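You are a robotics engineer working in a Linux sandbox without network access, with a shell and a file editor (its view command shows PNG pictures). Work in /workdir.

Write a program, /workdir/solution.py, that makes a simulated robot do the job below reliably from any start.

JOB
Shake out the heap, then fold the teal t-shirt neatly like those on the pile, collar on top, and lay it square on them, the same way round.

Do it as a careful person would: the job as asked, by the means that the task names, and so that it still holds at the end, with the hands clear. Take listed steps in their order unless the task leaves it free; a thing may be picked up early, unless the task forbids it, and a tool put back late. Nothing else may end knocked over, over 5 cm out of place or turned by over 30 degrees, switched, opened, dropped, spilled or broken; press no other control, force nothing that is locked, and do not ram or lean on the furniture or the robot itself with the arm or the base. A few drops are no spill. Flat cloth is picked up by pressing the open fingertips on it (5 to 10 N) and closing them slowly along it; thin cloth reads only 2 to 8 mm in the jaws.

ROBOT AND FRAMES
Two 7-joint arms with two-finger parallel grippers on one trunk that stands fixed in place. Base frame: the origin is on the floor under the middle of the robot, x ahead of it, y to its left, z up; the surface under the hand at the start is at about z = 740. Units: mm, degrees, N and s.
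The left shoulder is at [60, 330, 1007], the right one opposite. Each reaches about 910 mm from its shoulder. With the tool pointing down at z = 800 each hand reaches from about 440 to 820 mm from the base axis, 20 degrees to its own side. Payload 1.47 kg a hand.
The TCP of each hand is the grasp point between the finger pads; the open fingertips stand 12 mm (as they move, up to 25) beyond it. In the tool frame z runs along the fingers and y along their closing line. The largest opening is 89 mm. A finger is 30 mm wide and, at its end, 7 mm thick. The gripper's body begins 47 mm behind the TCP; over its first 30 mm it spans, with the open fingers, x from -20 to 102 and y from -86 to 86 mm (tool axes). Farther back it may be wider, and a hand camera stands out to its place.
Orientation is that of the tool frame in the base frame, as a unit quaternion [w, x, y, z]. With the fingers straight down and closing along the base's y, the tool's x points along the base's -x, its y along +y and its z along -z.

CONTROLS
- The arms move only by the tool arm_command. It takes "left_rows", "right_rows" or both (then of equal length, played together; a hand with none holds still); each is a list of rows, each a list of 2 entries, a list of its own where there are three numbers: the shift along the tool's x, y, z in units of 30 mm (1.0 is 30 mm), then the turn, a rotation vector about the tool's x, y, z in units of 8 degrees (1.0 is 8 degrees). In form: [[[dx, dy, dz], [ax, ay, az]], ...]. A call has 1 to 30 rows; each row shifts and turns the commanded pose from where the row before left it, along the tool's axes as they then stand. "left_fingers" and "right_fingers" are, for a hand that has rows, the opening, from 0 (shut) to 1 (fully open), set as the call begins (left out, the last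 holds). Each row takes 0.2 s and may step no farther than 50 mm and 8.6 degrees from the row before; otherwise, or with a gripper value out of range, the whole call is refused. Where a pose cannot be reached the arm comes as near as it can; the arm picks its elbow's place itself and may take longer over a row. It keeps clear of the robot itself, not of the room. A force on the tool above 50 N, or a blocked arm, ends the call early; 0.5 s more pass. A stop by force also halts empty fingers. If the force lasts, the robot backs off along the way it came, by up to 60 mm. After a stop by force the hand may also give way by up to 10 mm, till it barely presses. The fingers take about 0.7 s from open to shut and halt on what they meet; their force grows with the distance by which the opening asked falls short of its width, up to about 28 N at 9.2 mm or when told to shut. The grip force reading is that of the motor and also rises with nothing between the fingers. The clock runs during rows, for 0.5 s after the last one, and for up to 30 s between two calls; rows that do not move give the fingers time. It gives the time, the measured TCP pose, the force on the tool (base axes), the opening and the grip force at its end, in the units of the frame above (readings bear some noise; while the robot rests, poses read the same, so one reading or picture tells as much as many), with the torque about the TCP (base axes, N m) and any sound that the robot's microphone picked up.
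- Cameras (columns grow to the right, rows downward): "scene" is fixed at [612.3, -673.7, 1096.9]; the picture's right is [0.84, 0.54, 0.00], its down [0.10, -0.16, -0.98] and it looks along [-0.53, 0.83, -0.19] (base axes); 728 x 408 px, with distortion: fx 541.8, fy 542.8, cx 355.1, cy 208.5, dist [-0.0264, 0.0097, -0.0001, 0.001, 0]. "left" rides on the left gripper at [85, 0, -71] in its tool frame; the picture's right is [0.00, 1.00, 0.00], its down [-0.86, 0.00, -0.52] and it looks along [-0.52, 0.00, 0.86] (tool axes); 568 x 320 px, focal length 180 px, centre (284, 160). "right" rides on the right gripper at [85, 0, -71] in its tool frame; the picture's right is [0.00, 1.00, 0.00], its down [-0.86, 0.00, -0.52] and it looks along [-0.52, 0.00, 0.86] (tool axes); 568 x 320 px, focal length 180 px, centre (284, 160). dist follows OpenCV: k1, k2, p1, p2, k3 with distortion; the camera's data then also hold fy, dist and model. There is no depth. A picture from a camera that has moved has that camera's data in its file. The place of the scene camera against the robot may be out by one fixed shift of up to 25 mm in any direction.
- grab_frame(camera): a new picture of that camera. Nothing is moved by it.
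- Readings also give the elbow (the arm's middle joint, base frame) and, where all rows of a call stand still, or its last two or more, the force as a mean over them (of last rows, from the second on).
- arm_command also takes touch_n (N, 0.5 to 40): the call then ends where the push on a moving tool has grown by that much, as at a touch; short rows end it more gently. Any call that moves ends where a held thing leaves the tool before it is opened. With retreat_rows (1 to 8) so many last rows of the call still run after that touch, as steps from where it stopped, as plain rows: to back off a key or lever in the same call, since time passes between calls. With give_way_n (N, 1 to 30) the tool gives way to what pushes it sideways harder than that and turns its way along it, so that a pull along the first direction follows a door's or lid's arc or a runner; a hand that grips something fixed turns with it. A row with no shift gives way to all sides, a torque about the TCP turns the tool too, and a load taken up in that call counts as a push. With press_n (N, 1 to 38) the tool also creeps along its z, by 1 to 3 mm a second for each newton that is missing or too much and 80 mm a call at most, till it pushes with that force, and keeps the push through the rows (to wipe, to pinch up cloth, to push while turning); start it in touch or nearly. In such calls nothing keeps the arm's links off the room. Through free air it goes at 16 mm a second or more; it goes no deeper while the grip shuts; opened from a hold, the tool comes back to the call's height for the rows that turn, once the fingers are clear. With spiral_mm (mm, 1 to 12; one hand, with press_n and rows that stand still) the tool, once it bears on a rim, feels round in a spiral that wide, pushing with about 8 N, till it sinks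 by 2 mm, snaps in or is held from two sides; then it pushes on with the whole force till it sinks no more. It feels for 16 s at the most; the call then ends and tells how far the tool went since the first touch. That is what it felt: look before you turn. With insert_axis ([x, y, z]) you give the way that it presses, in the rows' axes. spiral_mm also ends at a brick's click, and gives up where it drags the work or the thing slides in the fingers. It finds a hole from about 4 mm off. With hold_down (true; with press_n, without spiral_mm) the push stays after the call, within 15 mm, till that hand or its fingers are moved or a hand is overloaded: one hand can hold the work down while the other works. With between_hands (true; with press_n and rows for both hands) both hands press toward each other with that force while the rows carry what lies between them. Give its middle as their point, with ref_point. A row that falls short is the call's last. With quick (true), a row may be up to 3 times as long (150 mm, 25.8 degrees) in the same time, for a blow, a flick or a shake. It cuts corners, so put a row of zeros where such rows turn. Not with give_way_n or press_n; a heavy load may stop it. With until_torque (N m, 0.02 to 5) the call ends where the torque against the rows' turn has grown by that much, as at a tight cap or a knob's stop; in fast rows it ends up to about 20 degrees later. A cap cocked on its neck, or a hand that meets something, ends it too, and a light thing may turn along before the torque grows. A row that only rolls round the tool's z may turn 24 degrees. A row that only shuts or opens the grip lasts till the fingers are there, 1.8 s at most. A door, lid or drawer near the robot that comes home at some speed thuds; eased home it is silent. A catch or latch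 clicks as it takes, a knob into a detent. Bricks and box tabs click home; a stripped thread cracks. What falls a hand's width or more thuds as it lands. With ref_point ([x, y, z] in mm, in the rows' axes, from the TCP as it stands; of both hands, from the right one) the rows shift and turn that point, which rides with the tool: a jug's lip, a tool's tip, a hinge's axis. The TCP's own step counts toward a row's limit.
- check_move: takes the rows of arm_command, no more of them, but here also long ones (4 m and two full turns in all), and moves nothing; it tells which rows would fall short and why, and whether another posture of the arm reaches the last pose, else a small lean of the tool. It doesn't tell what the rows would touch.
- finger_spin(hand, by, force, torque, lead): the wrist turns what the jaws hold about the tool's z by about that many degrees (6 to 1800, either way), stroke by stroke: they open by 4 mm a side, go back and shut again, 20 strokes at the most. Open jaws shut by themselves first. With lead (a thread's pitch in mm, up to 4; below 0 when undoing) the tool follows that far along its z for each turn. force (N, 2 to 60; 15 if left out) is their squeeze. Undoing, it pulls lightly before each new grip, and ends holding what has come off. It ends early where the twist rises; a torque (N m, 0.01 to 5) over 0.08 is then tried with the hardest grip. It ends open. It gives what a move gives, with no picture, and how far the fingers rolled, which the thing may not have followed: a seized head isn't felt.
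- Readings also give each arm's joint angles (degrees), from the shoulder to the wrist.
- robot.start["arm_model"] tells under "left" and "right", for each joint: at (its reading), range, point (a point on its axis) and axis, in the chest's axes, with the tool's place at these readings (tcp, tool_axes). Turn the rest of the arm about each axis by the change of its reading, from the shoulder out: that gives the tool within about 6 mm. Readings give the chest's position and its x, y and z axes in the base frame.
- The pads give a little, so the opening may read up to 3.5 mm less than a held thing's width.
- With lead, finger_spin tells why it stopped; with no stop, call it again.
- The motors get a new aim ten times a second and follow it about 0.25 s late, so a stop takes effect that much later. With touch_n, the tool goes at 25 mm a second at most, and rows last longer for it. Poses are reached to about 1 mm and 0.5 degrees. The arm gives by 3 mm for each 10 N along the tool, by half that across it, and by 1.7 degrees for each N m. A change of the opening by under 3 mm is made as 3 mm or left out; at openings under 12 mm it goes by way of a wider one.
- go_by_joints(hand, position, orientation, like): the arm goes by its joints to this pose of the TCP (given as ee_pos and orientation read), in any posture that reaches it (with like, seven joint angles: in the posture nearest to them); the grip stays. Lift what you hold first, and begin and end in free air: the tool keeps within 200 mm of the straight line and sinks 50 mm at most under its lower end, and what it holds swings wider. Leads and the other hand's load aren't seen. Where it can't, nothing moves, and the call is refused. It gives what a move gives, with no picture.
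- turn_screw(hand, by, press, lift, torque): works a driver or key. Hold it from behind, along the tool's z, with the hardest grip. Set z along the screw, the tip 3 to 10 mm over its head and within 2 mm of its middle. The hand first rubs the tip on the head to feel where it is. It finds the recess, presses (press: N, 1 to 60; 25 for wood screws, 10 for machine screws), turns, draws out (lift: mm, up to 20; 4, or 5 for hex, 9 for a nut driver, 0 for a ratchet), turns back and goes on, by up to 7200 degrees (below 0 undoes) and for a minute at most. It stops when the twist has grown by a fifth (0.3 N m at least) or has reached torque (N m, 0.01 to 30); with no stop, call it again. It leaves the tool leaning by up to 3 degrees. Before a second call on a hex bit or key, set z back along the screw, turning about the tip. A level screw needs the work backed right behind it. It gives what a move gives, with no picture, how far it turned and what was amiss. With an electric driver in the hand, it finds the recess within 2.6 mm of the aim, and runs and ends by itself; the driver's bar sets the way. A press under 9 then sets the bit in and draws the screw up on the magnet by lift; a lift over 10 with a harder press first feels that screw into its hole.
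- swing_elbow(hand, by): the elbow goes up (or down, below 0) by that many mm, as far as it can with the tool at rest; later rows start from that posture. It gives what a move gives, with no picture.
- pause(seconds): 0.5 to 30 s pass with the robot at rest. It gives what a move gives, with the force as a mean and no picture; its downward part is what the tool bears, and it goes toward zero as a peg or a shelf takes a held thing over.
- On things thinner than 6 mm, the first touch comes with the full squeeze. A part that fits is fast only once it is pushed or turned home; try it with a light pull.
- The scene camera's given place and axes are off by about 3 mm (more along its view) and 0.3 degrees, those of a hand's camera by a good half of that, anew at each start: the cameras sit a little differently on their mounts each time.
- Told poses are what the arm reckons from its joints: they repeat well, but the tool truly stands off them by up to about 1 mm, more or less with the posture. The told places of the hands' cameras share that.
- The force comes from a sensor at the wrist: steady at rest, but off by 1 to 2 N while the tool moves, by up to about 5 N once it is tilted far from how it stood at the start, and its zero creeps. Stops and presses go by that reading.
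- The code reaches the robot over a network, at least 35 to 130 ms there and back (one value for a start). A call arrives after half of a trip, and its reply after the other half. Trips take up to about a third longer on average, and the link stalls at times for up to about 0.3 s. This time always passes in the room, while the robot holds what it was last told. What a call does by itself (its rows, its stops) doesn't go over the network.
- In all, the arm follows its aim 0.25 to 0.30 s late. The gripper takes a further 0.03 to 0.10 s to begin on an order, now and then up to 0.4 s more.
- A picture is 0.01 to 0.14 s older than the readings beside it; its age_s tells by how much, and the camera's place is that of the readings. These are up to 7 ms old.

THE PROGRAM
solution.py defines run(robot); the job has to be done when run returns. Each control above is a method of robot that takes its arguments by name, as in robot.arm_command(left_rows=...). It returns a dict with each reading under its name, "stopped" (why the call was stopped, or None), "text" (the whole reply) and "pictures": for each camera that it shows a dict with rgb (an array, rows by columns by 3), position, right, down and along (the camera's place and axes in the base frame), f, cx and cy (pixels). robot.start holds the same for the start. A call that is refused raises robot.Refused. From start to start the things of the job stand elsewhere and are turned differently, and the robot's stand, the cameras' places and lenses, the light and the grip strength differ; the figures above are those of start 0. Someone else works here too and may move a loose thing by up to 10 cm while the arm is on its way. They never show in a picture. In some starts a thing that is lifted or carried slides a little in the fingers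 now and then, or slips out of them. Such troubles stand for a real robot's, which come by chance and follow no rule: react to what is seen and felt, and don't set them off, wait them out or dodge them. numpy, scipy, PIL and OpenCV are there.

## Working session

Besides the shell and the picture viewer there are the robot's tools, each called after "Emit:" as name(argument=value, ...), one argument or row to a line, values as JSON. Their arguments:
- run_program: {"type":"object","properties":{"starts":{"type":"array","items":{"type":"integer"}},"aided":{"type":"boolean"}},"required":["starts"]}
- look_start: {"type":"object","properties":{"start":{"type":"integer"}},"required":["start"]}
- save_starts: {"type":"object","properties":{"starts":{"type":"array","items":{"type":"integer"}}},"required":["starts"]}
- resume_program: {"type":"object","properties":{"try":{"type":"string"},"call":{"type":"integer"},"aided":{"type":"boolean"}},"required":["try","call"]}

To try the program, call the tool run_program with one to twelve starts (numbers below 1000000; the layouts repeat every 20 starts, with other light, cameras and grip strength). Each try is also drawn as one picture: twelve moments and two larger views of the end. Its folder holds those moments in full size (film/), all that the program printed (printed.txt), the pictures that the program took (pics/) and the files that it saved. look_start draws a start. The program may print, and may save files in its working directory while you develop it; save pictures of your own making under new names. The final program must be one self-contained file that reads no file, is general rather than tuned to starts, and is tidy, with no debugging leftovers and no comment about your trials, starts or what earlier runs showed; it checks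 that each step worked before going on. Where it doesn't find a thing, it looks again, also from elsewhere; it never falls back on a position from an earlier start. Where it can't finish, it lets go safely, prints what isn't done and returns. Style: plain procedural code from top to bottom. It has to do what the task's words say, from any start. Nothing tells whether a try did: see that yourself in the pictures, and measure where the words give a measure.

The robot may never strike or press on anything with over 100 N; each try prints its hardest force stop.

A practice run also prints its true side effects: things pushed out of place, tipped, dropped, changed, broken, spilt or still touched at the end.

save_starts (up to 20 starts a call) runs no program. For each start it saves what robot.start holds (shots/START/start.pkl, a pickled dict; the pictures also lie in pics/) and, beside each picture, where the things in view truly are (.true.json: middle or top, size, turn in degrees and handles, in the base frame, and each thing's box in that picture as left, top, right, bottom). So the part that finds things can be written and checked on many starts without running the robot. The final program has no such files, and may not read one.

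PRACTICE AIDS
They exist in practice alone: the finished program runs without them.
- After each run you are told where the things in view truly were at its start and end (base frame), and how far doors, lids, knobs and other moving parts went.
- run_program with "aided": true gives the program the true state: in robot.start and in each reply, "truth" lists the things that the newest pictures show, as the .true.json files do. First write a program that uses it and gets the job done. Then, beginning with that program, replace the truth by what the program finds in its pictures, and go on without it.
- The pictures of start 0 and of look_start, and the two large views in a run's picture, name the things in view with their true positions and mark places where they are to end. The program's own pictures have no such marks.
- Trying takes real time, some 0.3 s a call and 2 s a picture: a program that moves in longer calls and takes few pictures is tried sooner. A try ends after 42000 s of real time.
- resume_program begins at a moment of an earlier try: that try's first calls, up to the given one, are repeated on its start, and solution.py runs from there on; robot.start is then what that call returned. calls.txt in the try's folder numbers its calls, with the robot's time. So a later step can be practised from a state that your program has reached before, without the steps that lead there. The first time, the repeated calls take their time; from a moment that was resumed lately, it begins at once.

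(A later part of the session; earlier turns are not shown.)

Emit:
run_program(
  starts=[0,1,2,3,4,5,6,7,8,9,10,11],
  aided=true,
)

```text
start 0: the program ran to its end; ended at 99 s after 44 calls; force stops 0; side effects: none; picture: runs/005_start0/film.png
truly, at the start (base frame, mm): teal lab t-shirt middle [317.0, -67.0, 784.0], its own corners (two of the hem, then the upper outer ends) [[223.0, -75.0, 744.0], [327.0, -49.0, 742.0], [237.0, -193.0, 752.0], [248.0, -8.0, 741.0]], the middle of its top edge [426.0, -99.0, 745.0], 12% lying open; folded teal t-shirt middle [507.0, 243.0, 769.0], turned -72.0 degrees; folded teal t-shirt middle [518.0, 251.0, 749.0], turned -75.0 degrees
truly, at the end (base frame, mm): teal lab t-shirt middle [629.0, -364.0, 748.0], its own corners (two of the hem, then the upper outer ends) [[508.0, -34.0, 742.0], [808.0, -102.0, 757.0], [793.0, -558.0, 772.0], [315.0, -431.0, 741.0]], the middle of its top edge [550.0, -601.0, 747.0], 67% lying open
, -592.0, 742.0] open 0.56 top 789.0
pick [array([720.50710443,  12.71139498, 748.1411499 ]), array([ 406.82517378, -281.19528476,  744.65215251])]
[down] t=72.4 wall=2638 stop=None
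     l [723.2, 14.8, 770.2] F [-0.1, 0.0, 0.1] op 39.6 J [-125.5, -91.1, 88.7, 52.7, 95.5, 82.0, -23.2] err 3.7
     r [410.5, -289.6, 765.5] F [-1.4, 0.8, 13.9] op 41.2 J [-0.4, 3.5, 6.9, 153.3, -2.5, 23.0, 1.3] err 9.2
[shut] t=84.9 wall=3033 stop=None
     l [725.2, 13.9, 769.2] F [-0.7, -0.1, 7.4] op 3.6 J [-125.9, -91.2, 88.8, 52.1, 95.7, 81.6, -22.9] err 0.1
     r [409.2, -290.4, 767.0] F [0.1, 0.2, 6.7] op 5.6 J [-0.4, 2.9, 6.8, 153.7, -2.6, 23.2, 1.2] err 0.0
[both up] t=88.2 wall=3118 stop=None
     l [478.4, -46.4, 1515.8] F [-0.2, -5.0, 0.0] op 3.6 J [-85.2, -47.3, 43.0, 64.1, 99.3, 81.5, -28.2] err 7.8
     r [483.6, -598.0, 1518.2] F [-2.2, 5.8, 0.5] op 4.0 J [-18.0, -11.9, -10.6, 70.3, -5.4, 55.3, 2.5] err 4.5
[taut] t=89.7 wall=3150 stop=stopped in row 3 (left hand): the force on the tool changed by as much as was asked; the commanded pose now lies on the row's line, as far along as the tool got
     l [477.2, -38.5, 1516.9] F [-0.1, -3.4, -0.2] op 2.4 J [-83.8, -46.9, 42.8, 65.6, 98.6, 81.3, -29.7] err 0.0
     r [484.1, -607.4, 1518.3] F [-1.8, 4.1, 0.7] op 4.0 J [-17.9, -10.8, -12.0, 69.2, -3.7, 55.2, 0.8] err 0.0
   truth scene [[471.0, -66.0, 1085.0], [499.0, -55.0, 1504.0], [505.0, -617.0, 1482.0], [536.0, -462.0, 901.0]] neck [529.0, -666.0, 1200.0] open 0.12 top 1534.0
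span 558.9
[laid4] t=94.5 wall=3264 stop=None
     l [781.4, 3.9, 801.4] F [-0.3, -4.1, 0.3] op 2.4 J [-120.9, -95.3, 86.0, 61.8, 111.4, 64.3, -30.7] err 4.4
     r [777.5, -559.9, 798.2] F [-0.1, 4.0, 1.0] op 3.6 J [-17.9, 54.8, 0.9, 69.8, -6.0, 34.9, 12.8] err 3.2
[look4] t=98.6 wall=3303 stop=None
     l [424.5, -46.8, 1198.3] F [-0.2, 0.0, 0.4] op 52.8 J [-78.0, -63.8, 49.6, 83.7, 77.1, 114.3, -39.2] err 5.8
     r [481.2, -449.7, 1196.9] F [0.1, 0.4, 0.1] op 53.2 J [-24.5, -19.7, 4.1, 105.1, 8.4, 76.0, -20.2] err 3.3
   truth left [[508.0, -34.0, 742.0], [808.0, -102.0, 757.0], [793.0, -558.0, 772.0], [315.0, -431.0, 741.0]] neck [550.0, -601.0, 747.0] open 0.67 top 786.0
   truth scene [[508.0, -34.0, 742.0], [808.0, -102.0, 757.0], [793.0, -558.0, 772.0], [315.0, -431.0, 741.0]] neck [550.0, -601.0, 747.0] open 0.67 top 786.0
   truth right [[508.0, -34.0, 742.0], [808.0, -102.0, 757.0], [793.0, -558.0, 772.0], [315.0, -431.0, 741.0]] neck [550.0, -601.0, 747.0] open 0.67 top 786.0

start 1: the program ran to its end; ended at 89 s after 43 calls; force stops 0; side effects: none; picture: runs/005_start1/film.png
truly, at the start (base frame, mm): teal lab t-shirt middle [334.0, -112.0, 784.0], its own corners (two of the hem, then the upper outer ends) [[427.0, -104.0, 744.0], [323.0, -131.0, 742.0], [414.0, 13.0, 752.0], [402.0, -172.0, 741.0]], the middle of its top edge [224.0, -81.0, 745.0], 12% lying open; folded teal t-shirt middle [486.0, 238.0, 769.0], turned -90.0 degrees; folded teal t-shirt middle [503.0, 241.0, 749.0], turned -93.0 degrees
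truly, at the end (base frame, mm): teal lab t-shirt middle [528.0, -631.0, 758.0], its own corners (two of the hem, then the upper outer ends) [[489.0, -547.0, 750.0], [292.0, -598.0, 742.0], [292.0, -600.0, 773.0], [786.0, -580.0, 746.0]], the middle of its top edge [531.0, -710.0, 776.0], 30% lying open
9.0, 750.0], [469.0, -222.0, 741.0]] neck [523.0, -545.0, 742.0] open 0.43 top 780.0
pick [array([711.7181677 ,  53.31262941, 742.57091097]), array([ 494.77546951, -237.29987762,  742.24053062])]
[down] t=69.8 wall=2690 stop=None
     l [712.3, 52.0, 767.7] F [0.1, -0.1, -0.1] op 53.5 J [-128.1, -92.3, 84.6, 52.8, 97.0, 90.3, -22.7] err 2.0
     r [495.8, -246.1, 765.0] F [-2.2, 0.1, 11.8] op 54.1 J [3.4, 16.5, 7.3, 134.5, -5.2, 28.9, 3.2] err 8.9
[shut] t=75.8 wall=2892 stop=None
     l [712.3, 52.4, 768.0] F [0.3, 0.2, 1.7] op 6.3 J [-127.9, -92.3, 84.6, 53.2, 97.0, 90.2, -22.9] err 2.0
     r [498.8, -245.3, 767.7] F [-1.4, 1.0, 16.7] op 4.0 J [3.3, 16.5, 7.4, 134.1, -5.0, 29.2, 3.0] err 9.2
[both up] t=78.8 wall=2995 stop=None
     l [480.3, -40.0, 1522.7] F [0.6, -4.7, -0.5] op 5.6 J [-90.3, -49.5, 39.0, 63.3, 105.9, 85.3, -26.9] err 2.7
     r [479.5, -600.6, 1519.3] F [-0.1, 5.2, -1.0] op 4.3 J [-16.0, -12.4, -12.2, 70.6, -7.0, 55.2, 3.0] err 1.0
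[taut] t=80.3 wall=3036 stop=stopped in row 3 (left hand): the held thing left the tool; the commanded pose is now the measured one
     l [481.8, -17.1, 1522.0] F [0.5, -0.2, -0.4] op 0.0 J [-88.9, -49.0, 38.3, 66.5, 104.8, 86.3, -29.2] err 0.0
     r [479.4, -623.0, 1517.5] F [0.1, -0.3, -1.2] op 3.6 J [-16.2, -10.3, -15.1, 68.8, -3.8, 55.0, -0.1] err 0.0
   truth scene [[390.0, -663.0, 1033.0], [612.0, -847.0, 845.0], [464.0, -816.0, 917.0], [503.0, -635.0, 1485.0]] neck [467.0, -788.0, 1248.0] open 0.14 top 1534.0
span 595.9
[laid4] t=85.1 wall=3164 stop=None
     l [779.8, 0.8, 798.6] F [-0.2, -0.1, 0.0] op 0.0 J [-121.4, -99.2, 79.7, 61.6, 116.9, 68.1, -28.7] err 1.6
     r [779.3, -594.3, 800.1] F [-0.3, 0.0, -0.5] op 3.6 J [-19.0, 55.7, -1.3, 69.7, -2.2, 30.5, 7.4] err 1.7
[look4] t=88.5 wall=3235 stop=None
     l [420.7, -50.1, 1198.5] F [0.5, -0.6, -0.8] op 52.8 J [-81.7, -68.5, 44.6, 84.1, 83.7, 119.8, -40.4] err 1.7
     r [479.3, -449.5, 1198.2] F [1.2, -0.2, -1.6] op 52.8 J [-23.2, -20.2, 2.9, 105.3, 8.3, 76.1, -21.0] err 2.0
   truth left [[489.0, -547.0, 750.0], [292.0, -598.0, 742.0], [292.0, -600.0, 773.0], [786.0, -580.0, 746.0]] neck [531.0, -710.0, 776.0] open 0.3 top 816.0
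   truth scene [[489.0, -547.0, 750.0], [292.0, -598.0, 742.0], [292.0, -600.0, 773.0], [786.0, -580.0, 746.0]] neck [531.0, -710.0, 776.0] open 0.3 top 816.0
   truth right [[489.0, -547.0, 750.0], [292.0, -598.0, 742.0], [292.0, -600.0, 773.0], [786.0, -580.0, 746.0]] neck [531.0, -710.0, 776.0] open 0.3 top 816.0

start 2: the program ran to its end; ended at 50 s after 23 calls; force stops 0; side effects: lab tee is still touched; picture: runs/005_start2/film.png
truly, at the start (base frame, mm): teal lab t-shirt middle [334.0, -112.0, 784.0], its own corners (two of the hem, then the upper outer ends) [[427.0, -104.0, 744.0], [323.0, -131.0, 742.0], [414.0, 13.0, 752.0], [402.0, -172.0, 741.0]], the middle of its top edge [224.0, -81.0, 745.0], 12% lying open; folded teal t-shirt middle [527.0, 200.0, 769.0], turned -82.0 degrees; folded teal t-shirt middle [541.0, 214.0, 749.0], turned -85.0 degrees
truly, at the end (base frame, mm): teal lab t-shirt middle [535.0, -688.0, 1059.0], its own corners (two of the hem, then the upper outer ends) [[515.0, -585.0, 742.0], [533.0, -643.0, 852.0], [606.0, -666.0, 1363.0], [604.0, -705.0, 881.0]], the middle of its top edge [588.0, -673.0, 1258.0], 6% lying open
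32.4 wall=1715 stop=None
     l [399.8, 230.0, 1150.0] F [-0.1, 0.0, -0.2] op 88.7 J [-91.6, -56.9, 46.5, 101.4, 51.1, 127.3, 35.8] err 0.2
     r [447.5, -458.1, 770.1] F [0.5, 0.6, 7.4] op 7.2 J [19.9, 13.4, -36.4, 141.7, 16.9, 28.3, -120.8] err 0.0
[hang] t=36.7 wall=1917 stop=None
     l [400.0, 230.1, 1150.0] F [0.8, 0.2, -0.1] op 88.7 J [-91.6, -56.9, 46.5, 101.4, 51.1, 127.3, 35.8] err 0.1
     r [480.0, -149.0, 1707.6] F [1.3, -0.6, -1.6] op 6.5 J [15.3, -5.4, 6.8, 53.3, 1.9, 32.3, -0.8] err 2.6
   truth left [[485.0, -209.0, 969.0], [417.0, -167.0, 1176.0], [467.0, -98.0, 1704.0], [515.0, -58.0, 1216.0]] neck [498.0, -85.0, 1595.0] open 0.06 top 1746.0
   truth scene [[488.0, -220.0, 970.0], [428.0, -179.0, 1176.0], [466.0, -96.0, 1706.0], [516.0, -60.0, 1215.0]] neck [497.0, -86.0, 1594.0] open 0.06 top 1746.0
[laid2] t=38.9 wall=1991 stop=None
     l [399.7, 230.0, 1150.1] F [0.2, 0.6, 0.5] op 88.7 J [-91.5, -56.9, 46.5, 101.4, 51.1, 127.3, 35.8] err 0.3
     r [477.3, -479.8, 1348.3] F [0.5, 0.1, 0.3] op 6.5 J [-4.8, -31.4, -9.0, 105.8, -10.2, 55.5, 6.7] err 3.2
[look2] t=41.0 wall=2061 stop=None
     l [479.9, 40.0, 1021.6] F [0.2, 0.2, -0.1] op 88.7 J [-89.1, -77.7, 61.3, 94.0, 74.0, 117.1, 69.7] err 1.6
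     r [478.5, -479.5, 1347.5] F [1.2, -0.3, -0.3] op 6.5 J [-4.9, -31.2, -8.8, 105.7, -10.3, 55.7, 7.0] err 3.0
   truth left [[416.0, -355.0, 742.0], [449.0, -421.0, 804.0], [540.0, -443.0, 1311.0], [537.0, -486.0, 830.0]] neck [522.0, -453.0, 1206.0] open 0.07 top 1366.0
   truth scene [[416.0, -355.0, 742.0], [449.0, -420.0, 804.0], [539.0, -443.0, 1311.0], [538.0, -489.0, 830.0]] neck [523.0, -453.0, 1206.0] open 0.07 top 1366.0
tip [358.95549576  32.69889951 744.        ]
[down] t=44.4 wall=2176 stop=None
     l [359.2, 32.6, 766.7] F [0.0, -0.1, 0.0] op 40.5 J [-56.0, -67.5, 96.8, 132.3, 77.2, 70.3, 40.4] err 0.3
     r [478.5, -479.5, 1347.5] F [1.2, -0.2, -0.4] op 6.5 J [-4.9, -31.2, -8.8, 105.6, -10.3, 55.7, 7.0] err 3.0
[shut] t=46.2 wall=2233 stop=None
     l [359.3, 32.6, 764.2] F [-2.9, 1.3, 7.2] op 0.0 J [-56.2, -67.6, 97.2, 132.3, 77.4, 70.1, 40.3] err 0.0
     r [478.3, -479.5, 1347.6] F [1.6, -0.4, -0.5] op 6.5 J [-4.9, -31.2, -8.8, 105.6, -10.3, 55.7, 7.0] err 3.0
[both up] t=49.5 wall=2346 stop=None
     l [538.3, 39.0, 1396.0] F [0.3, 0.3, -0.2] op 0.0 J [-64.5, -24.3, 65.0, 71.8, 41.8, 69.6, -20.2] err 4.5
     r [537.8, -689.9, 1398.4] F [1.4, -0.1, 0.0] op 6.5 J [-8.3, 1.7, -32.2, 68.8, 10.4, 57.4, -11.5] err 2.7
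lost

start 3: the simulator could not run this start; take another

start 4: the program ran to its end; ended at 93 s after 44 calls; force stops 0; side effects: none; picture: runs/005_start4/film.png
truly, at the start (base frame, mm): teal lab t-shirt middle [333.0, -112.0, 784.0], its own corners (two of the hem, then the upper outer ends) [[427.0, -104.0, 744.0], [323.0, -131.0, 742.0], [414.0, 13.0, 752.0], [402.0, -172.0, 741.0]], the middle of its top edge [224.0, -81.0, 745.0], 12% lying open; folded teal t-shirt middle [553.0, 220.0, 769.0], turned -87.0 degrees; folded teal t-shirt middle [568.0, 227.0, 749.0], turned -90.0 degrees
truly, at the end (base frame, mm): teal lab t-shirt middle [658.0, -359.0, 751.0], its own corners (two of the hem, then the upper outer ends) [[744.0, -95.0, 752.0], [541.0, -7.0, 753.0], [378.0, -447.0, 741.0], [776.0, -555.0, 776.0]], the middle of its top edge [569.0, -579.0, 742.0], 59% lying open
0] open 0.51 top 775.0
pick [array([754.48863288,  45.96051819, 755.46347378]), array([ 454.67651847, -257.69875273,  741.84115148])]
[down] t=70.2 wall=2682 stop=None
     l [754.8, 46.9, 770.2] F [-0.2, -0.1, 0.2] op 52.8 J [-130.6, -93.5, 84.5, 49.9, 101.2, 80.9, -22.2] err 1.4
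     r [460.5, -261.6, 764.5] F [-1.6, -0.5, 5.6] op 54.0 J [-4.2, 11.7, 13.3, 142.2, -6.6, 26.5, 4.9] err 7.3
[shut] t=79.0 wall=2969 stop=None
     l [756.4, 45.3, 770.4] F [-0.1, -0.5, 7.1] op 5.2 J [-130.7, -93.6, 84.6, 49.6, 101.2, 80.3, -22.3] err 0.0
     r [461.3, -261.2, 767.6] F [-0.8, 0.5, 9.1] op 4.8 J [-4.3, 11.2, 13.4, 142.4, -6.3, 26.5, 4.5] err 0.0
[both up] t=81.6 wall=3055 stop=None
     l [482.6, -43.6, 1517.1] F [-0.3, -3.8, -0.2] op 2.9 J [-89.5, -49.1, 40.5, 63.2, 104.2, 84.5, -27.4] err 5.3
     r [484.3, -595.3, 1518.5] F [-0.3, 4.4, -1.5] op 5.2 J [-24.2, -11.5, -5.6, 69.7, -3.9, 56.1, 1.9] err 6.5
[taut] t=83.3 wall=3100 stop=stopped in row 3 (left hand): the force on the tool changed by as much as was asked; the commanded pose now lies on the row's line, as far along as the tool got
     l [479.2, -33.7, 1517.9] F [-0.1, -6.2, -0.3] op 2.9 J [-87.8, -48.3, 40.3, 65.2, 103.7, 85.2, -29.7] err 0.0
     r [484.6, -607.6, 1521.4] F [-0.4, 6.5, -1.5] op 4.8 J [-24.1, -10.2, -7.3, 68.3, -1.8, 55.5, -0.5] err 0.0
   truth scene [[501.0, -56.0, 1488.0], [477.0, -108.0, 1168.0], [555.0, -480.0, 927.0], [498.0, -614.0, 1487.0]] neck [550.0, -619.0, 1218.0] open 0.11 top 1539.0
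span 563.9
[laid4] t=87.9 wall=3221 stop=None
     l [780.1, -0.1, 803.2] F [-0.7, -4.6, 0.7] op 2.4 J [-121.3, -98.1, 80.9, 61.8, 116.4, 67.7, -29.7] err 3.2
     r [777.4, -563.8, 798.0] F [-0.3, 4.3, 0.2] op 4.8 J [-20.8, 55.3, 4.9, 68.9, -10.1, 35.6, 14.0] err 3.3
[look4] t=92.5 wall=3276 stop=None
     l [423.6, -46.8, 1198.4] F [-0.3, 0.1, -0.1] op 53.5 J [-81.2, -67.2, 46.1, 83.8, 82.0, 118.6, -40.1] err 5.1
     r [480.1, -450.6, 1195.5] F [-0.5, -0.1, -0.3] op 53.5 J [-30.9, -19.9, 8.6, 105.0, 10.7, 76.7, -22.4] err 4.5
   truth left [[744.0, -95.0, 752.0], [541.0, -7.0, 753.0], [378.0, -447.0, 741.0], [776.0, -555.0, 776.0]] neck [569.0, -579.0, 742.0] open 0.59 top 801.0
   truth scene [[744.0, -95.0, 752.0], [541.0, -7.0, 753.0], [378.0, -447.0, 741.0], [776.0, -555.0, 776.0]] neck [569.0, -579.0, 742.0] open 0.59 top 801.0
   truth right [[744.0, -95.0, 752.0], [541.0, -7.0, 753.0], [378.0, -447.0, 741.0], [776.0, -555.0, 776.0]] neck [569.0, -579.0, 742.0] open 0.59 top 801.0

start 5: the simulator could not run this start; take another

start 6: the program crashed; ended at 41 s after 20 calls; force stops 0; side effects: lab tee is still touched; picture: runs/005_start6/film.png
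truly, at the start (base frame, mm): teal lab t-shirt middle [333.0, -112.0, 784.0], its own corners (two of the hem, then the upper outer ends) [[427.0, -104.0, 744.0], [323.0, -131.0, 742.0], [414.0, 13.0, 752.0], [402.0, -172.0, 741.0]], the middle of its top edge [224.0, -81.0, 745.0], 12% lying open; folded teal t-shirt middle [509.0, 212.0, 769.0], turned -100.0 degrees; folded teal t-shirt middle [524.0, 213.0, 749.0], turned -102.0 degrees
truly, at the end (base frame, mm): teal lab t-shirt middle [490.0, -455.0, 930.0], its own corners (two of the hem, then the upper outer ends) [[442.0, -220.0, 755.0], [499.0, -522.0, 787.0], [505.0, -485.0, 1347.0], [531.0, -405.0, 741.0]], the middle of its top edge [414.0, -492.0, 987.0], 12% lying open; folded teal t-shirt middle [509.0, 212.0, 769.0], turned -100.0 degrees; folded teal t-shirt middle [524.0, 213.0, 749.0], turned -102.0 degrees
-379.6, 767.1] F [-0.4, 0.1, 0.8] op 40.1 J [24.9, 4.5, -31.8, 152.3, 5.7, 24.1, -102.0] err 1.0
[shut] t=32.8 wall=1464 stop=None
     l [400.0, 230.0, 1150.0] F [-0.2, -0.3, 0.0] op 88.7 J [-91.8, -57.2, 46.4, 101.3, 51.1, 127.5, 35.5] err 0.0
     r [414.9, -379.4, 767.1] F [-1.3, -0.5, 6.7] op 4.0 J [24.7, 4.6, -31.7, 152.4, 6.4, 23.5, -102.5] err 0.0
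[hang] t=37.0 wall=1639 stop=None
     l [400.1, 229.9, 1150.0] F [-0.3, -0.3, -0.1] op 88.7 J [-91.8, -57.2, 46.4, 101.3, 51.1, 127.5, 35.5] err 0.1
     r [483.0, -148.6, 1706.3] F [-0.3, 0.1, -1.5] op 3.6 J [13.8, -5.0, 7.9, 52.8, 3.3, 32.6, -1.8] err 5.0
   truth left [[512.0, -61.0, 928.0], [508.0, -188.0, 1156.0], [495.0, -141.0, 1724.0], [522.0, -184.0, 1023.0]] neck [417.0, -125.0, 1369.0] open 0.07 top 1735.0
   truth scene [[508.0, -65.0, 927.0], [515.0, -191.0, 1156.0], [495.0, -141.0, 1724.0], [528.0, -188.0, 1023.0]] neck [419.0, -126.0, 1369.0] open 0.07 top 1735.0
[laid2] t=40.0 wall=1740 stop=None
     l [400.1, 229.9, 1150.0] F [-0.1, -0.4, 0.1] op 88.7 J [-91.8, -57.1, 46.4, 101.3, 51.1, 127.5, 35.5] err 0.1
     r [482.7, -478.0, 1346.7] F [-0.2, -0.1, -1.2] op 3.6 J [-6.7, -30.6, -7.6, 105.5, -8.8, 55.2, 5.8] err 4.7
[look2] t=41.1 wall=1772 stop=None
     l [479.5, 39.5, 1019.3] F [-0.2, -0.3, 0.0] op 88.7 J [-89.3, -78.3, 61.1, 93.9, 74.3, 117.5, 69.7] err 1.0
     r [482.6, -478.0, 1347.8] F [-0.3, -0.3, -1.1] op 3.6 J [-6.6, -30.5, -7.6, 105.3, -8.8, 55.2, 5.7] err 3.9
   truth left [[441.0, -220.0, 755.0], [499.0, -522.0, 787.0], [505.0, -485.0, 1347.0], [531.0, -405.0, 741.0]] neck [415.0, -491.0, 987.0] open 0.12 top 1355.0
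   truth scene [[441.0, -220.0, 755.0], [499.0, -522.0, 786.0], [505.0, -485.0, 1347.0], [531.0, -405.0, 741.0]] neck [414.0, -491.0, 987.0] open 0.12 top 1355.0
solution.py:8: RuntimeWarning: invalid value encountered in divide
  def unit(v): return np.asarray(v,float)/np.linalg.norm(v)
tip [nan nan nan]
Traceback (most recent call last):
  File "solution.py", line 141, in run
    pinch({'left':(q,45)},K)
    ~~~~~^^^^^^^^^^^^^^^^^^^
  File "solution.py", line 103, in pinch
    R=ori(h,p,yaw=yaw,az=az,lim=630)
  File "solution.py", line 27, in ori
    return leaned(yaw,az,ok[0])
                         ~~^^^
IndexError: list index out of range

start 7: the program ran to its end; ended at 84 s after 43 calls; force stops 0; side effects: none; picture: runs/005_start7/film.png
truly, at the start (base frame, mm): teal lab t-shirt middle [334.0, -112.0, 784.0], its own corners (two of the hem, then the upper outer ends) [[427.0, -104.0, 744.0], [323.0, -131.0, 742.0], [414.0, 13.0, 752.0], [402.0, -172.0, 741.0]], the middle of its top edge [224.0, -81.0, 745.0], 12% lying open; folded teal t-shirt middle [535.0, 224.0, 769.0], turned -82.0 degrees
truly, at the end (base frame, mm): teal lab t-shirt middle [645.0, -377.0, 751.0], its own corners (two of the hem, then the upper outer ends) [[819.0, -153.0, 789.0], [586.0, -64.0, 742.0], [369.0, -438.0, 746.0], [780.0, -562.0, 765.0]], the middle of its top edge [546.0, -595.0, 747.0], 58% lying open
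 open 0.5 top 783.0
pick [array([720.14315954,   1.5779897 , 745.20671202]), array([ 440.26955896, -285.46561617,  741.81007451])]
[down] t=62.8 wall=2501 stop=None
     l [721.4, 6.4, 768.4] F [-0.3, -0.2, 0.3] op 53.3 J [-126.1, -94.7, 81.3, 50.9, 102.3, 85.5, -22.3] err 5.0
     r [441.2, -292.3, 764.3] F [-0.3, 0.9, 9.3] op 53.6 J [-4.8, 8.1, 10.0, 147.4, -4.3, 24.3, 2.6] err 7.0
[shut] t=68.8 wall=2708 stop=None
     l [721.4, 6.4, 768.9] F [-0.1, -0.4, 2.0] op 6.1 J [-125.9, -94.6, 81.4, 51.4, 102.4, 85.4, -22.5] err 5.1
     r [442.6, -291.9, 767.0] F [-0.9, 1.0, 12.8] op 4.3 J [-4.5, 7.9, 9.9, 147.0, -5.0, 25.0, 3.2] err 7.0
[both up] t=72.0 wall=2805 stop=None
     l [479.7, -43.4, 1521.1] F [0.0, -6.0, -0.3] op 4.3 J [-92.0, -50.8, 37.4, 63.2, 108.5, 86.9, -26.5] err 3.6
     r [480.0, -597.1, 1520.5] F [0.9, 2.9, -2.5] op 4.0 J [-22.1, -12.3, -7.4, 70.6, -4.7, 55.2, 1.8] err 2.9
[taut] t=73.7 wall=2848 stop=stopped in row 3 (left hand): the force on the tool changed by as much as was asked; the commanded pose now lies on the row's line, as far along as the tool got
     l [475.6, -36.9, 1520.2] F [0.0, -8.1, 0.0] op 4.3 J [-90.4, -50.2, 37.5, 64.9, 107.8, 87.5, -28.7] err 0.0
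     r [481.6, -605.7, 1524.5] F [0.7, 4.8, -2.7] op 4.3 J [-21.8, -10.8, -9.2, 68.7, -2.0, 55.2, -1.3] err 0.0
   truth scene [[491.0, -50.0, 1503.0], [555.0, -85.0, 1151.0], [537.0, -499.0, 933.0], [501.0, -617.0, 1493.0]] neck [567.0, -628.0, 1233.0] open 0.12 top 1543.0
span 558.8000000000001
[laid4] t=78.5 wall=3004 stop=None
     l [779.1, -2.7, 804.5] F [0.0, -6.9, 0.5] op 4.0 J [-121.2, -100.2, 77.5, 62.5, 119.8, 69.4, -29.0] err 5.3
     r [779.6, -559.7, 799.5] F [0.8, 5.8, 0.3] op 4.0 J [-19.6, 54.9, 3.5, 69.6, -9.0, 34.7, 13.8] err 1.1
[look4] t=83.3 wall=3082 stop=None
     l [423.7, -45.8, 1200.2] F [0.1, -0.1, 0.2] op 53.6 J [-84.0, -69.4, 43.3, 83.6, 85.6, 121.9, -40.2] err 5.6
     r [481.2, -452.1, 1195.5] F [0.5, -0.7, -0.5] op 53.3 J [-29.0, -19.8, 7.2, 105.3, 10.0, 76.0, -21.8] err 5.1
   truth left [[819.0, -153.0, 789.0], [586.0, -64.0, 742.0], [369.0, -438.0, 746.0], [780.0, -562.0, 765.0]] neck [546.0, -595.0, 747.0] open 0.58 top 804.0
   truth scene [[819.0, -153.0, 789.0], [586.0, -64.0, 742.0], [369.0, -438.0, 746.0], [780.0, -562.0, 765.0]] neck [546.0, -595.0, 747.0] open 0.58 top 804.0
   truth right [[819.0, -153.0, 789.0], [586.0, -64.0, 742.0], [369.0, -438.0, 746.0], [780.0, -562.0, 765.0]] neck [546.0, -595.0, 747.0] open 0.58 top 804.0

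start 8: the program ran to its end; ended at 95 s after 44 calls; force stops 0; side effects: none; picture: runs/005_start8/film.png
truly, at the start (base frame, mm): teal lab t-shirt middle [317.0, -67.0, 784.0], its own corners (two of the hem, then the upper outer ends) [[223.0, -75.0, 744.0], [327.0, -49.0, 742.0], [237.0, -193.0, 752.0], [248.0, -8.0, 741.0]], the middle of its top edge [426.0, -99.0, 745.0], 12% lying open; folded teal t-shirt middle [474.0, 264.0, 769.0], turned -76.0 degrees; folded teal t-shirt middle [487.0, 276.0, 749.0], turned -79.0 degrees
truly, at the end (base frame, mm): teal lab t-shirt middle [668.0, -350.0, 750.0], its own corners (two of the hem, then the upper outer ends) [[596.0, 16.0, 748.0], [803.0, -156.0, 747.0], [776.0, -546.0, 755.0], [357.0, -384.0, 741.0]], the middle of its top edge [569.0, -559.0, 748.0], 60% lying open
.44 top 788.0
pick [array([708.24349315,  -5.76309272, 749.21672155]), array([ 478.54509447, -330.10724443,  742.49521923])]
[down] t=70.4 wall=2644 stop=None
     l [709.9, -1.6, 769.0] F [0.8, 0.1, 2.2] op 40.0 J [-128.1, -95.4, 77.1, 46.7, 104.8, 90.2, -20.7] err 4.6
     r [479.3, -335.6, 767.5] F [-1.4, 1.7, 10.1] op 40.4 J [0.3, 12.6, -1.0, 139.8, 1.0, 27.4, -1.4] err 5.6
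[shut] t=79.7 wall=3013 stop=None
     l [709.9, -2.4, 768.8] F [-0.1, -0.5, 7.0] op 4.4 J [-127.9, -95.5, 77.2, 47.0, 104.8, 90.0, -20.8] err 0.0
     r [479.4, -337.0, 769.1] F [0.6, -0.1, 6.5] op 4.4 J [0.5, 12.4, -1.4, 139.7, 0.3, 27.7, -0.7] err 0.0
[both up] t=82.9 wall=3131 stop=None
     l [477.2, -49.6, 1512.7] F [0.5, -13.7, -0.6] op 4.0 J [-92.1, -52.6, 36.4, 65.3, 110.9, 88.4, -27.7] err 12.4
     r [484.2, -589.3, 1521.8] F [-1.6, 13.6, -1.2] op 3.6 J [-12.3, -11.9, -13.7, 69.0, -8.3, 56.8, 3.9] err 11.6
[taut] t=84.3 wall=3169 stop=stopped in row 2 (right hand): the force on the tool changed by as much as was asked; the commanded pose now lies on the row's line, as far along as the tool got
     l [474.1, -50.4, 1510.4] F [0.6, -9.0, -0.2] op 3.6 J [-90.8, -52.3, 36.9, 66.2, 110.4, 88.7, -29.2] err 0.0
     r [485.4, -589.2, 1525.7] F [-1.8, 9.6, -1.4] op 3.6 J [-12.0, -11.4, -14.5, 67.9, -6.6, 56.9, 2.0] err 0.0
   truth scene [[491.0, -55.0, 1180.0], [490.0, -77.0, 1492.0], [498.0, -597.0, 1491.0], [515.0, -430.0, 948.0]] neck [538.0, -644.0, 1221.0] open 0.11 top 1547.0
span 528.8000000000001
[laid4] t=89.3 wall=3292 stop=None
     l [779.0, -0.9, 804.0] F [0.3, -8.8, 0.5] op 3.6 J [-121.7, -101.4, 75.3, 62.6, 121.7, 70.9, -28.4] err 4.2
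     r [780.7, -529.1, 798.1] F [-1.1, 8.7, -0.6] op 3.6 J [-14.1, 55.3, -1.2, 67.5, -2.7, 39.7, 12.5] err 2.0
[look4] t=94.6 wall=3356 stop=None
     l [422.9, -46.0, 1199.7] F [0.3, 0.4, 0.0] op 53.6 J [-85.1, -71.0, 41.6, 84.0, 87.5, 123.4, -40.2] err 4.9
     r [482.8, -454.2, 1195.9] F [-0.8, -0.5, 0.0] op 52.8 J [-19.6, -19.3, -0.2, 105.0, 6.8, 75.5, -19.4] err 6.5
   truth left [[596.0, 16.0, 748.0], [803.0, -156.0, 747.0], [776.0, -546.0, 755.0], [357.0, -384.0, 741.0]] neck [569.0, -559.0, 748.0] open 0.6 top 784.0
   truth scene [[596.0, 16.0, 748.0], [803.0, -156.0, 747.0], [776.0, -546.0, 755.0], [357.0, -384.0, 741.0]] neck [569.0, -559.0, 748.0] open 0.6 top 784.0
   truth right [[596.0, 16.0, 748.0], [803.0, -156.0, 747.0], [776.0, -546.0, 755.0], [357.0, -384.0, 741.0]] neck [569.0, -559.0, 748.0] open 0.6 top 784.0

start 9: the program ran to its end; ended at 63 s after 32 calls; force stops 1, the hardest at 50 N; side effects: none; picture: runs/005_start9/film.png
truly, at the start (base frame, mm): teal lab t-shirt middle [334.0, -112.0, 784.0], its own corners (two of the hem, then the upper outer ends) [[427.0, -104.0, 744.0], [323.0, -131.0, 742.0], [414.0, 13.0, 752.0], [402.0, -172.0, 741.0]], the middle of its top edge [224.0, -81.0, 745.0], 12% lying open; folded teal t-shirt middle [429.0, 264.0, 769.0], turned -101.0 degrees; folded teal t-shirt middle [444.0, 267.0, 749.0], turned -104.0 degrees
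truly, at the end (base frame, mm): teal lab t-shirt middle [382.0, -574.0, 764.0], its own corners (two of the hem, then the upper outer ends) [[431.0, -509.0, 742.0], [334.0, -350.0, 746.0], [461.0, -633.0, 744.0], [375.0, -736.0, 745.0]], the middle of its top edge [444.0, -660.0, 742.0], 23% lying open
.7, 1.2, -3.2] op 7.7 J [-3.6, -30.9, -9.4, 104.9, -11.2, 55.9, 7.6] err 2.0
[shut] t=49.3 wall=2342 stop=None
     l [453.3, -430.1, 872.4] F [-0.2, -0.3, 0.2] op 4.0 J [-110.9, -92.2, 69.5, 22.6, 136.8, 63.8, -35.0] err 112.9
     r [480.3, -478.5, 1351.3] F [-0.7, 1.2, -3.3] op 7.7 J [-3.6, -30.9, -9.4, 104.8, -11.2, 55.9, 7.6] err 2.0
[both up] t=51.3 wall=2422 stop=None
     l [456.3, -427.5, 908.1] F [0.1, -0.3, 0.0] op 4.0 J [-112.0, -89.4, 66.7, 21.7, 137.9, 66.5, -33.4] err 683.8
     r [479.7, -480.0, 1350.9] F [-0.7, 1.2, -2.8] op 7.7 J [-3.6, -31.0, -9.6, 104.9, -11.1, 55.9, 7.4] err 223.9
[taut] t=55.9 wall=2593 stop=None
     l [531.0, -362.2, 908.7] F [-0.2, -1.1, 0.5] op 4.0 J [-109.0, -90.1, 74.1, 40.7, 135.9, 75.9, -47.6] err 702.6
     r [497.4, -578.8, 1347.6] F [-0.5, 1.2, -3.2] op 7.7 J [-1.1, -22.3, -23.0, 97.6, -4.2, 53.1, -5.9] err 221.7
   truth scene [[521.0, -465.0, 742.0], [576.0, -404.0, 815.0], [567.0, -547.0, 1288.0], [559.0, -614.0, 1062.0]] neck [552.0, -593.0, 1275.0] open 0.09 top 1358.0
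   truth left [[521.0, -465.0, 742.0], [576.0, -404.0, 815.0], [567.0, -546.0, 1288.0], [559.0, -612.0, 1061.0]] neck [552.0, -592.0, 1275.0] open 0.09 top 1358.0
span 930.0
[laid3] t=59.0 wall=2706 stop=stopped in row 11 (left hand): the force on the tool passed its limit at 50 N (the readings are from after the stop); the commanded pose is now the measured one
     l [323.5, -328.0, 772.1] F [-1.5, 1.2, 11.1] op 4.0 J [-83.6, -100.2, 71.8, 61.7, 121.4, 100.4, -53.2] err 0.0
     r [362.2, -633.1, 1176.5] F [3.4, 1.3, -6.7] op 7.3 J [-18.0, -35.1, -18.3, 124.5, -19.6, 58.0, 14.7] err 0.0
[look3] t=62.3 wall=2793 stop=None
     l [421.4, -54.6, 1200.0] F [-0.5, -0.1, 0.5] op 53.7 J [-86.6, -71.3, 41.0, 81.9, 89.6, 125.2, -39.7] err 4.8
     r [478.4, -450.6, 1205.8] F [-0.4, 0.0, -0.9] op 53.7 J [2.2, -21.2, -15.9, 104.3, -1.4, 76.2, -13.7] err 6.0
   truth left [[431.0, -509.0, 742.0], [334.0, -350.0, 746.0], [461.0, -633.0, 744.0], [375.0, -736.0, 745.0]] neck [444.0, -660.0, 742.0] open 0.23 top 831.0
   truth scene [[431.0, -509.0, 742.0], [334.0, -350.0, 746.0], [461.0, -633.0, 744.0], [375.0, -736.0, 745.0]] neck [444.0, -660.0, 742.0] open 0.23 top 831.0
   truth right [[431.0, -509.0, 742.0], [334.0, -350.0, 746.0], [461.0, -633.0, 744.0], [375.0, -736.0, 745.0]] neck [444.0, -660.0, 742.0] open 0.23 top 831.0
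pick [array([ 413.56658236, -532.12596218,  749.82724874]), array([ 376.28628764, -706.2316288 ,  748.49135218])]
cannot

start 10: the program crashed; ended at 39 s after 20 calls; force stops 0; side effects: lab tee is still touched; picture: runs/005_start10/film.png
truly, at the start (base frame, mm): teal lab t-shirt middle [333.0, -112.0, 784.0], its own corners (two of the hem, then the upper outer ends) [[427.0, -104.0, 744.0], [323.0, -131.0, 742.0], [414.0, 13.0, 752.0], [402.0, -172.0, 741.0]], the middle of its top edge [224.0, -81.0, 745.0], 12% lying open; folded teal t-shirt middle [552.0, 215.0, 769.0], turned -80.0 degrees; folded teal t-shirt middle [566.0, 230.0, 749.0], turned -83.0 degrees
truly, at the end (base frame, mm): teal lab t-shirt middle [471.0, -483.0, 1039.0], its own corners (two of the hem, then the upper outer ends) [[452.0, -438.0, 741.0], [420.0, -407.0, 803.0], [509.0, -493.0, 1356.0], [535.0, -453.0, 1020.0]], the middle of its top edge [518.0, -496.0, 1263.0], 6% lying open; folded teal t-shirt middle [552.0, 215.0, 769.0], turned -80.0 degrees; folded teal t-shirt middle [566.0, 230.0, 749.0], turned -83.0 degrees
1.7, 766.7] F [-0.3, 0.0, 0.5] op 52.8 J [21.3, 8.0, -38.5, 149.1, 11.8, 24.9, -117.6] err 0.4
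[shut] t=30.1 wall=1397 stop=None
     l [400.2, 230.0, 1150.0] F [0.1, -0.1, 0.0] op 88.8 J [-91.6, -57.1, 46.4, 101.5, 51.2, 127.4, 35.6] err 0.2
     r [413.7, -452.0, 767.7] F [-0.7, -0.3, 5.9] op 4.8 J [21.4, 8.0, -38.5, 149.1, 11.3, 24.8, -117.1] err 0.0
[hang] t=34.3 wall=1646 stop=None
     l [400.4, 230.2, 1150.0] F [0.0, -0.4, 0.3] op 88.8 J [-91.6, -57.1, 46.4, 101.5, 51.1, 127.3, 35.7] err 0.4
     r [483.0, -155.1, 1709.2] F [0.0, 0.3, -0.8] op 4.4 J [14.0, -4.8, 7.0, 52.0, 3.9, 32.9, -1.9] err 6.0
   truth left [[504.0, -200.0, 1001.0], [419.0, -160.0, 1174.0], [495.0, -151.0, 1736.0], [586.0, -119.0, 1403.0]] neck [557.0, -146.0, 1661.0] open 0.06 top 1746.0
   truth scene [[504.0, -205.0, 1001.0], [421.0, -168.0, 1175.0], [495.0, -151.0, 1736.0], [586.0, -119.0, 1402.0]] neck [557.0, -146.0, 1661.0] open 0.06 top 1746.0
[laid2] t=37.2 wall=1782 stop=None
     l [400.3, 230.0, 1150.0] F [0.3, -0.3, -0.1] op 88.8 J [-91.6, -57.1, 46.4, 101.5, 51.1, 127.3, 35.7] err 0.3
     r [482.3, -482.1, 1348.3] F [-0.4, 0.4, -1.2] op 4.4 J [-7.9, -30.3, -7.4, 105.1, -7.5, 55.2, 5.1] err 3.5
[look2] t=38.4 wall=1825 stop=None
     l [480.2, 40.0, 1019.3] F [0.0, -0.3, 0.3] op 88.8 J [-89.2, -78.2, 61.2, 93.9, 74.2, 117.2, 70.1] err 0.7
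     r [482.2, -482.0, 1348.2] F [-0.2, 0.3, -1.0] op 4.4 J [-7.9, -30.3, -7.4, 105.1, -7.5, 55.2, 5.1] err 3.5
   truth left [[452.0, -438.0, 741.0], [420.0, -407.0, 803.0], [510.0, -493.0, 1356.0], [535.0, -455.0, 1020.0]] neck [518.0, -495.0, 1263.0] open 0.06 top 1361.0
   truth scene [[452.0, -438.0, 741.0], [420.0, -407.0, 803.0], [509.0, -493.0, 1356.0], [535.0, -454.0, 1020.0]] neck [518.0, -496.0, 1263.0] open 0.06 top 1361.0
solution.py:8: RuntimeWarning: invalid value encountered in divide
  def unit(v): return np.asarray(v,float)/np.linalg.norm(v)
tip [nan nan nan]
Traceback (most recent call last):
  File "solution.py", line 141, in run
    pinch({'left':(q,45)},K)
    ~~~~~^^^^^^^^^^^^^^^^^^^
  File "solution.py", line 103, in pinch
    R=ori(h,p,yaw=yaw,az=az,lim=630)
  File "solution.py", line 27, in ori
    return leaned(yaw,az,ok[0])
                         ~~^^^
IndexError: list index out of range

start 11: the program ran to its end; ended at 79 s after 43 calls; force stops 0; side effects: none; picture: runs/005_start11/film.png
truly, at the start (base frame, mm): teal lab t-shirt middle [334.0, -112.0, 784.0], its own corners (two of the hem, then the upper outer ends) [[427.0, -104.0, 744.0], [323.0, -131.0, 742.0], [414.0, 13.0, 752.0], [402.0, -172.0, 741.0]], the middle of its top edge [224.0, -81.0, 745.0], 12% lying open; folded teal t-shirt middle [546.0, 251.0, 769.0], turned -85.0 degrees; folded teal t-shirt middle [561.0, 262.0, 749.0], turned -88.0 degrees
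truly, at the end (base frame, mm): teal lab t-shirt middle [648.0, -376.0, 751.0], its own corners (two of the hem, then the upper outer ends) [[750.0, -191.0, 758.0], [534.0, -32.0, 742.0], [363.0, -464.0, 741.0], [777.0, -564.0, 757.0]], the middle of its top edge [561.0, -574.0, 742.0], 58% lying open
n 0.48 top 772.0
pick [array([709.19462295,  19.3903973 , 742.42400386]), array([ 483.435921  , -254.37955879,  741.91471362])]
[down] t=59.1 wall=2447 stop=None
     l [712.4, 22.0, 769.0] F [-0.2, 0.4, 0.0] op 39.6 J [-125.5, -93.6, 82.9, 53.2, 99.4, 87.8, -23.4] err 4.6
     r [486.2, -261.1, 766.3] F [-2.1, -0.6, 11.8] op 40.7 J [7.4, 14.6, 1.8, 137.1, -1.6, 28.2, 0.6] err 7.3
[shut] t=65.1 wall=2662 stop=None
     l [711.8, 21.6, 769.0] F [-0.3, 0.6, 1.4] op 2.9 J [-125.2, -93.6, 83.0, 53.7, 99.5, 87.7, -23.7] err 3.9
     r [487.0, -260.8, 767.1] F [-0.5, -0.3, 11.3] op 3.6 J [7.6, 14.5, 1.6, 137.0, -1.9, 28.2, 1.0] err 7.5
[both up] t=68.0 wall=2754 stop=None
     l [479.4, -43.1, 1522.1] F [-0.9, -6.1, 0.1] op 3.6 J [-91.1, -49.8, 38.6, 62.8, 107.1, 86.1, -26.9] err 3.8
     r [480.7, -597.5, 1520.5] F [0.3, 6.0, -1.0] op 3.6 J [-10.1, -12.7, -16.1, 70.5, -9.4, 55.4, 4.3] err 2.6
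[taut] t=69.6 wall=2801 stop=stopped in row 3 (left hand): the force on the tool changed by as much as was asked; the commanded pose now lies on the row's line, as far along as the tool got
     l [478.6, -37.2, 1521.4] F [-1.0, -8.8, -0.1] op 2.5 J [-90.0, -49.2, 38.9, 64.1, 106.4, 86.2, -28.9] err 0.0
     r [481.9, -606.3, 1524.1] F [0.3, 8.0, -1.0] op 3.6 J [-9.7, -11.3, -18.3, 68.6, -5.9, 55.3, 0.9] err 0.0
   truth scene [[498.0, -66.0, 1497.0], [480.0, -70.0, 1154.0], [528.0, -480.0, 919.0], [507.0, -619.0, 1490.0]] neck [535.0, -606.0, 1214.0] open 0.12 top 1539.0
span 559.0999999999999
[laid4] t=74.5 wall=2937 stop=None
     l [777.1, -2.2, 801.5] F [-0.9, -7.0, -0.5] op 2.5 J [-120.4, -99.8, 78.9, 63.4, 118.6, 68.6, -28.5] err 3.9
     r [780.2, -559.4, 796.8] F [-0.2, 6.6, -0.6] op 3.6 J [-14.5, 55.5, -4.1, 68.8, 0.6, 35.2, 9.0] err 3.2
[look4] t=78.5 wall=3036 stop=None
     l [421.9, -47.4, 1201.6] F [-0.6, 0.5, 0.0] op 53.6 J [-82.7, -68.8, 43.9, 83.8, 84.4, 120.5, -38.8] err 3.6
     r [479.7, -452.5, 1201.3] F [-0.4, 0.1, 0.6] op 53.6 J [-16.8, -20.0, -2.1, 105.0, 5.6, 75.5, -18.3] err 2.8
   truth left [[750.0, -191.0, 758.0], [534.0, -32.0, 742.0], [363.0, -464.0, 741.0], [777.0, -564.0, 757.0]] neck [561.0, -574.0, 742.0] open 0.58 top 795.0
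   truth scene [[750.0, -191.0, 758.0], [534.0, -32.0, 742.0], [363.0, -464.0, 741.0], [777.0, -564.0, 757.0]] neck [561.0, -574.0, 742.0] open 0.58 top 795.0
   truth right [[750.0, -191.0, 758.0], [534.0, -32.0, 742.0], [363.0, -464.0, 741.0], [777.0, -564.0, 757.0]] neck [561.0, -574.0, 742.0] open 0.58 top 795.0
```

```bash
cd /workdir; cp solution.py dev/exp005.py; grep -h '^\[' runs/005_start7/printed.txt | cut -c1-40 | tr '\n' ';'; ls runs/005_start3 runs/005_start5; ls runs/005_start0/pics | grep png | tr '\n' ' '; for s in 0 1 2 4 6 7 8 9 10 11; do echo "== $s"; grep -A3 '^\[hang' runs/005_start$s/printed.txt | grep truth | cut -c15-; grep span runs/005_start$s/printed.txt | tr '\n' ' '; done
```

```text
[L] t=4.1 wall=11 stop=None;[R] t=7.7 wall=22 stop=None;[heap] t=9.7 wall=131 stop=None;[shut] t=12.0 wall=407 stop=None;[hang] t=15.7 wall=677 stop=None;[laid] t=20.2 wall=969 stop=None;[look] t=25.3 wall=1108 stop=None;[down] t=28.5 wall=1200 stop=None;[shut] t=31.4 wall=1444 stop=None;[hang] t=35.6 wall=1659 stop=None;[laid2] t=38.0 wall=1755 stop=None;[look2] t=39.2 wall=1807 stop=None;[down] t=43.2 wall=1935 stop=None;[shut] t=46.5 wall=2047 stop=None;[both up] t=49.2 wall=2150 stop=None;[taut] t=51.5 wall=2225 stop=stopped in ;[laid3] t=55.9 wall=2375 stop=None;[look3] t=59.2 wall=2459 stop=None;[down] t=62.8 wall=2501 stop=None;[shut] t=68.8 wall=2708 stop=None;[both up] t=72.0 wall=2805 stop=None;[taut] t=73.7 wall=2848 stop=stopped in ;[laid4] t=78.5 wall=3004 stop=None;[look4] t=83.3 wall=3082 stop=None;runs/005_start3:
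pics
printed.txt
solution.py

runs/005_start5:
pics
printed.txt
solution.py
000_left.png 000_right.png 000_scene.png 008_left.png 009_scene.png 014_right.png 021_left.png 022_scene.png 025_left.png 026_scene.png 032_scene.png 033_left.png 038_left.png 039_scene.png 040_right.png 048_scene.png 053_left.png 054_scene.png 055_right.png == 0
[[478.0, -125.0, 1296.0], [476.0, -187.0, 1259.0], [608.0, -163.0, 1191.0], [476.0, -84.0, 1204.0]] neck [577.0, -101.0, 1249.0] open 0.09 top 1610.0
[[524.0, -109.0, 1163.0], [413.0, -77.0, 943.0], [562.0, -117.0, 1042.0], [509.0, -130.0, 1728.0]] neck [559.0, -196.0, 1383.0] open 0.09 top 1734.0
span 765.0 span 558.9 == 1
[[569.0, -92.0, 1278.0], [517.0, -63.0, 1273.0], [415.0, -137.0, 1148.0], [570.0, -138.0, 1173.0]] neck [480.0, -191.0, 1198.0] open 0.09 top 1600.0
[[476.0, -89.0, 931.0], [512.0, -217.0, 1166.0], [503.0, -141.0, 1733.0], [571.0, -210.0, 1052.0]] neck [558.0, -78.0, 1396.0] open 0.06 top 1739.0
span 765.2 span 595.9 == 2
[[582.0, -173.0, 1328.0], [575.0, -66.0, 1265.0], [444.0, -164.0, 1169.0], [548.0, -211.0, 1256.0]] neck [512.0, -155.0, 1247.0] open 0.09 top 1630.0
[[485.0, -209.0, 969.0], [417.0, -167.0, 1176.0], [467.0, -98.0, 1704.0], [515.0, -58.0, 1216.0]] neck [498.0, -85.0, 1595.0] open 0.06 top 1746.0
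== 4
[[567.0, -109.0, 1285.0], [501.0, -45.0, 1240.0], [438.0, -160.0, 1128.0], [572.0, -130.0, 1219.0]] neck [483.0, -190.0, 1211.0] open 0.09 top 1600.0
[[509.0, -102.0, 919.0], [466.0, -187.0, 1153.0], [500.0, -142.0, 1722.0], [527.0, -167.0, 1028.0]] neck [429.0, -210.0, 1383.0] open 0.06 top 1734.0
span 784.4000000000001 span 563.9 == 6
[[575.0, -135.0, 1307.0], [551.0, -67.0, 1235.0], [436.0, -145.0, 1134.0], [596.0, -131.0, 1255.0]] neck [487.0, -199.0, 1235.0] open 0.09 top 1614.0
[[512.0, -61.0, 928.0], [508.0, -188.0, 1156.0], [495.0, -141.0, 1724.0], [522.0, -184.0, 1023.0]] neck [417.0, -125.0, 1369.0] open 0.07 top 1735.0
== 7
[[573.0, -104.0, 1289.0], [503.0, -45.0, 1239.0], [434.0, -164.0, 1128.0], [578.0, -125.0, 1221.0]] neck [488.0, -184.0, 1212.0] open 0.09 top 1599.0
[[524.0, -104.0, 935.0], [421.0, -148.0, 1168.0], [498.0, -141.0, 1736.0], [489.0, -236.0, 1053.0]] neck [584.0, -128.0, 1396.0] open 0.07 top 1744.0
span 783.3 span 558.8000000000001 == 8
[[479.0, -147.0, 1323.0], [495.0, -155.0, 1278.0], [616.0, -113.0, 1204.0], [455.0, -117.0, 1234.0]] neck [549.0, -75.0, 1272.0] open 0.08 top 1625.0
[[522.0, -23.0, 1170.0], [498.0, -198.0, 972.0], [545.0, -104.0, 1124.0], [572.0, -142.0, 1678.0]] neck [533.0, -196.0, 1463.0] open 0.09 top 1739.0
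span 775.6 span 528.8000000000001 == 9
[[555.0, -53.0, 1323.0], [508.0, -75.0, 1327.0], [438.0, -185.0, 1173.0], [576.0, -119.0, 1188.0]] neck [504.0, -197.0, 1210.0] open 0.08 top 1624.0
[[515.0, -124.0, 1062.0], [558.0, -64.0, 1159.0], [478.0, -79.0, 1695.0], [535.0, -61.0, 1468.0]] neck [534.0, -85.0, 1694.0] open 0.05 top 1745.0
span 930.0 == 10
[[577.0, -104.0, 1301.0], [506.0, -94.0, 1285.0], [469.0, -120.0, 1203.0], [558.0, -202.0, 1224.0]] neck [471.0, -177.0, 1258.0] open 0.09 top 1634.0
[[504.0, -200.0, 1001.0], [419.0, -160.0, 1174.0], [495.0, -151.0, 1736.0], [586.0, -119.0, 1403.0]] neck [557.0, -146.0, 1661.0] open 0.06 top 1746.0
== 11
[[590.0, -91.0, 1307.0], [503.0, -72.0, 1295.0], [442.0, -132.0, 1195.0], [562.0, -162.0, 1207.0]] neck [479.0, -184.0, 1236.0] open 0.08 top 1625.0
[[517.0, -147.0, 919.0], [478.0, -66.0, 1151.0], [500.0, -142.0, 1727.0], [443.0, -110.0, 1021.0]] neck [524.0, -202.0, 1353.0] open 0.06 top 1737.0
span 792.2 span 559.0999999999999 
```

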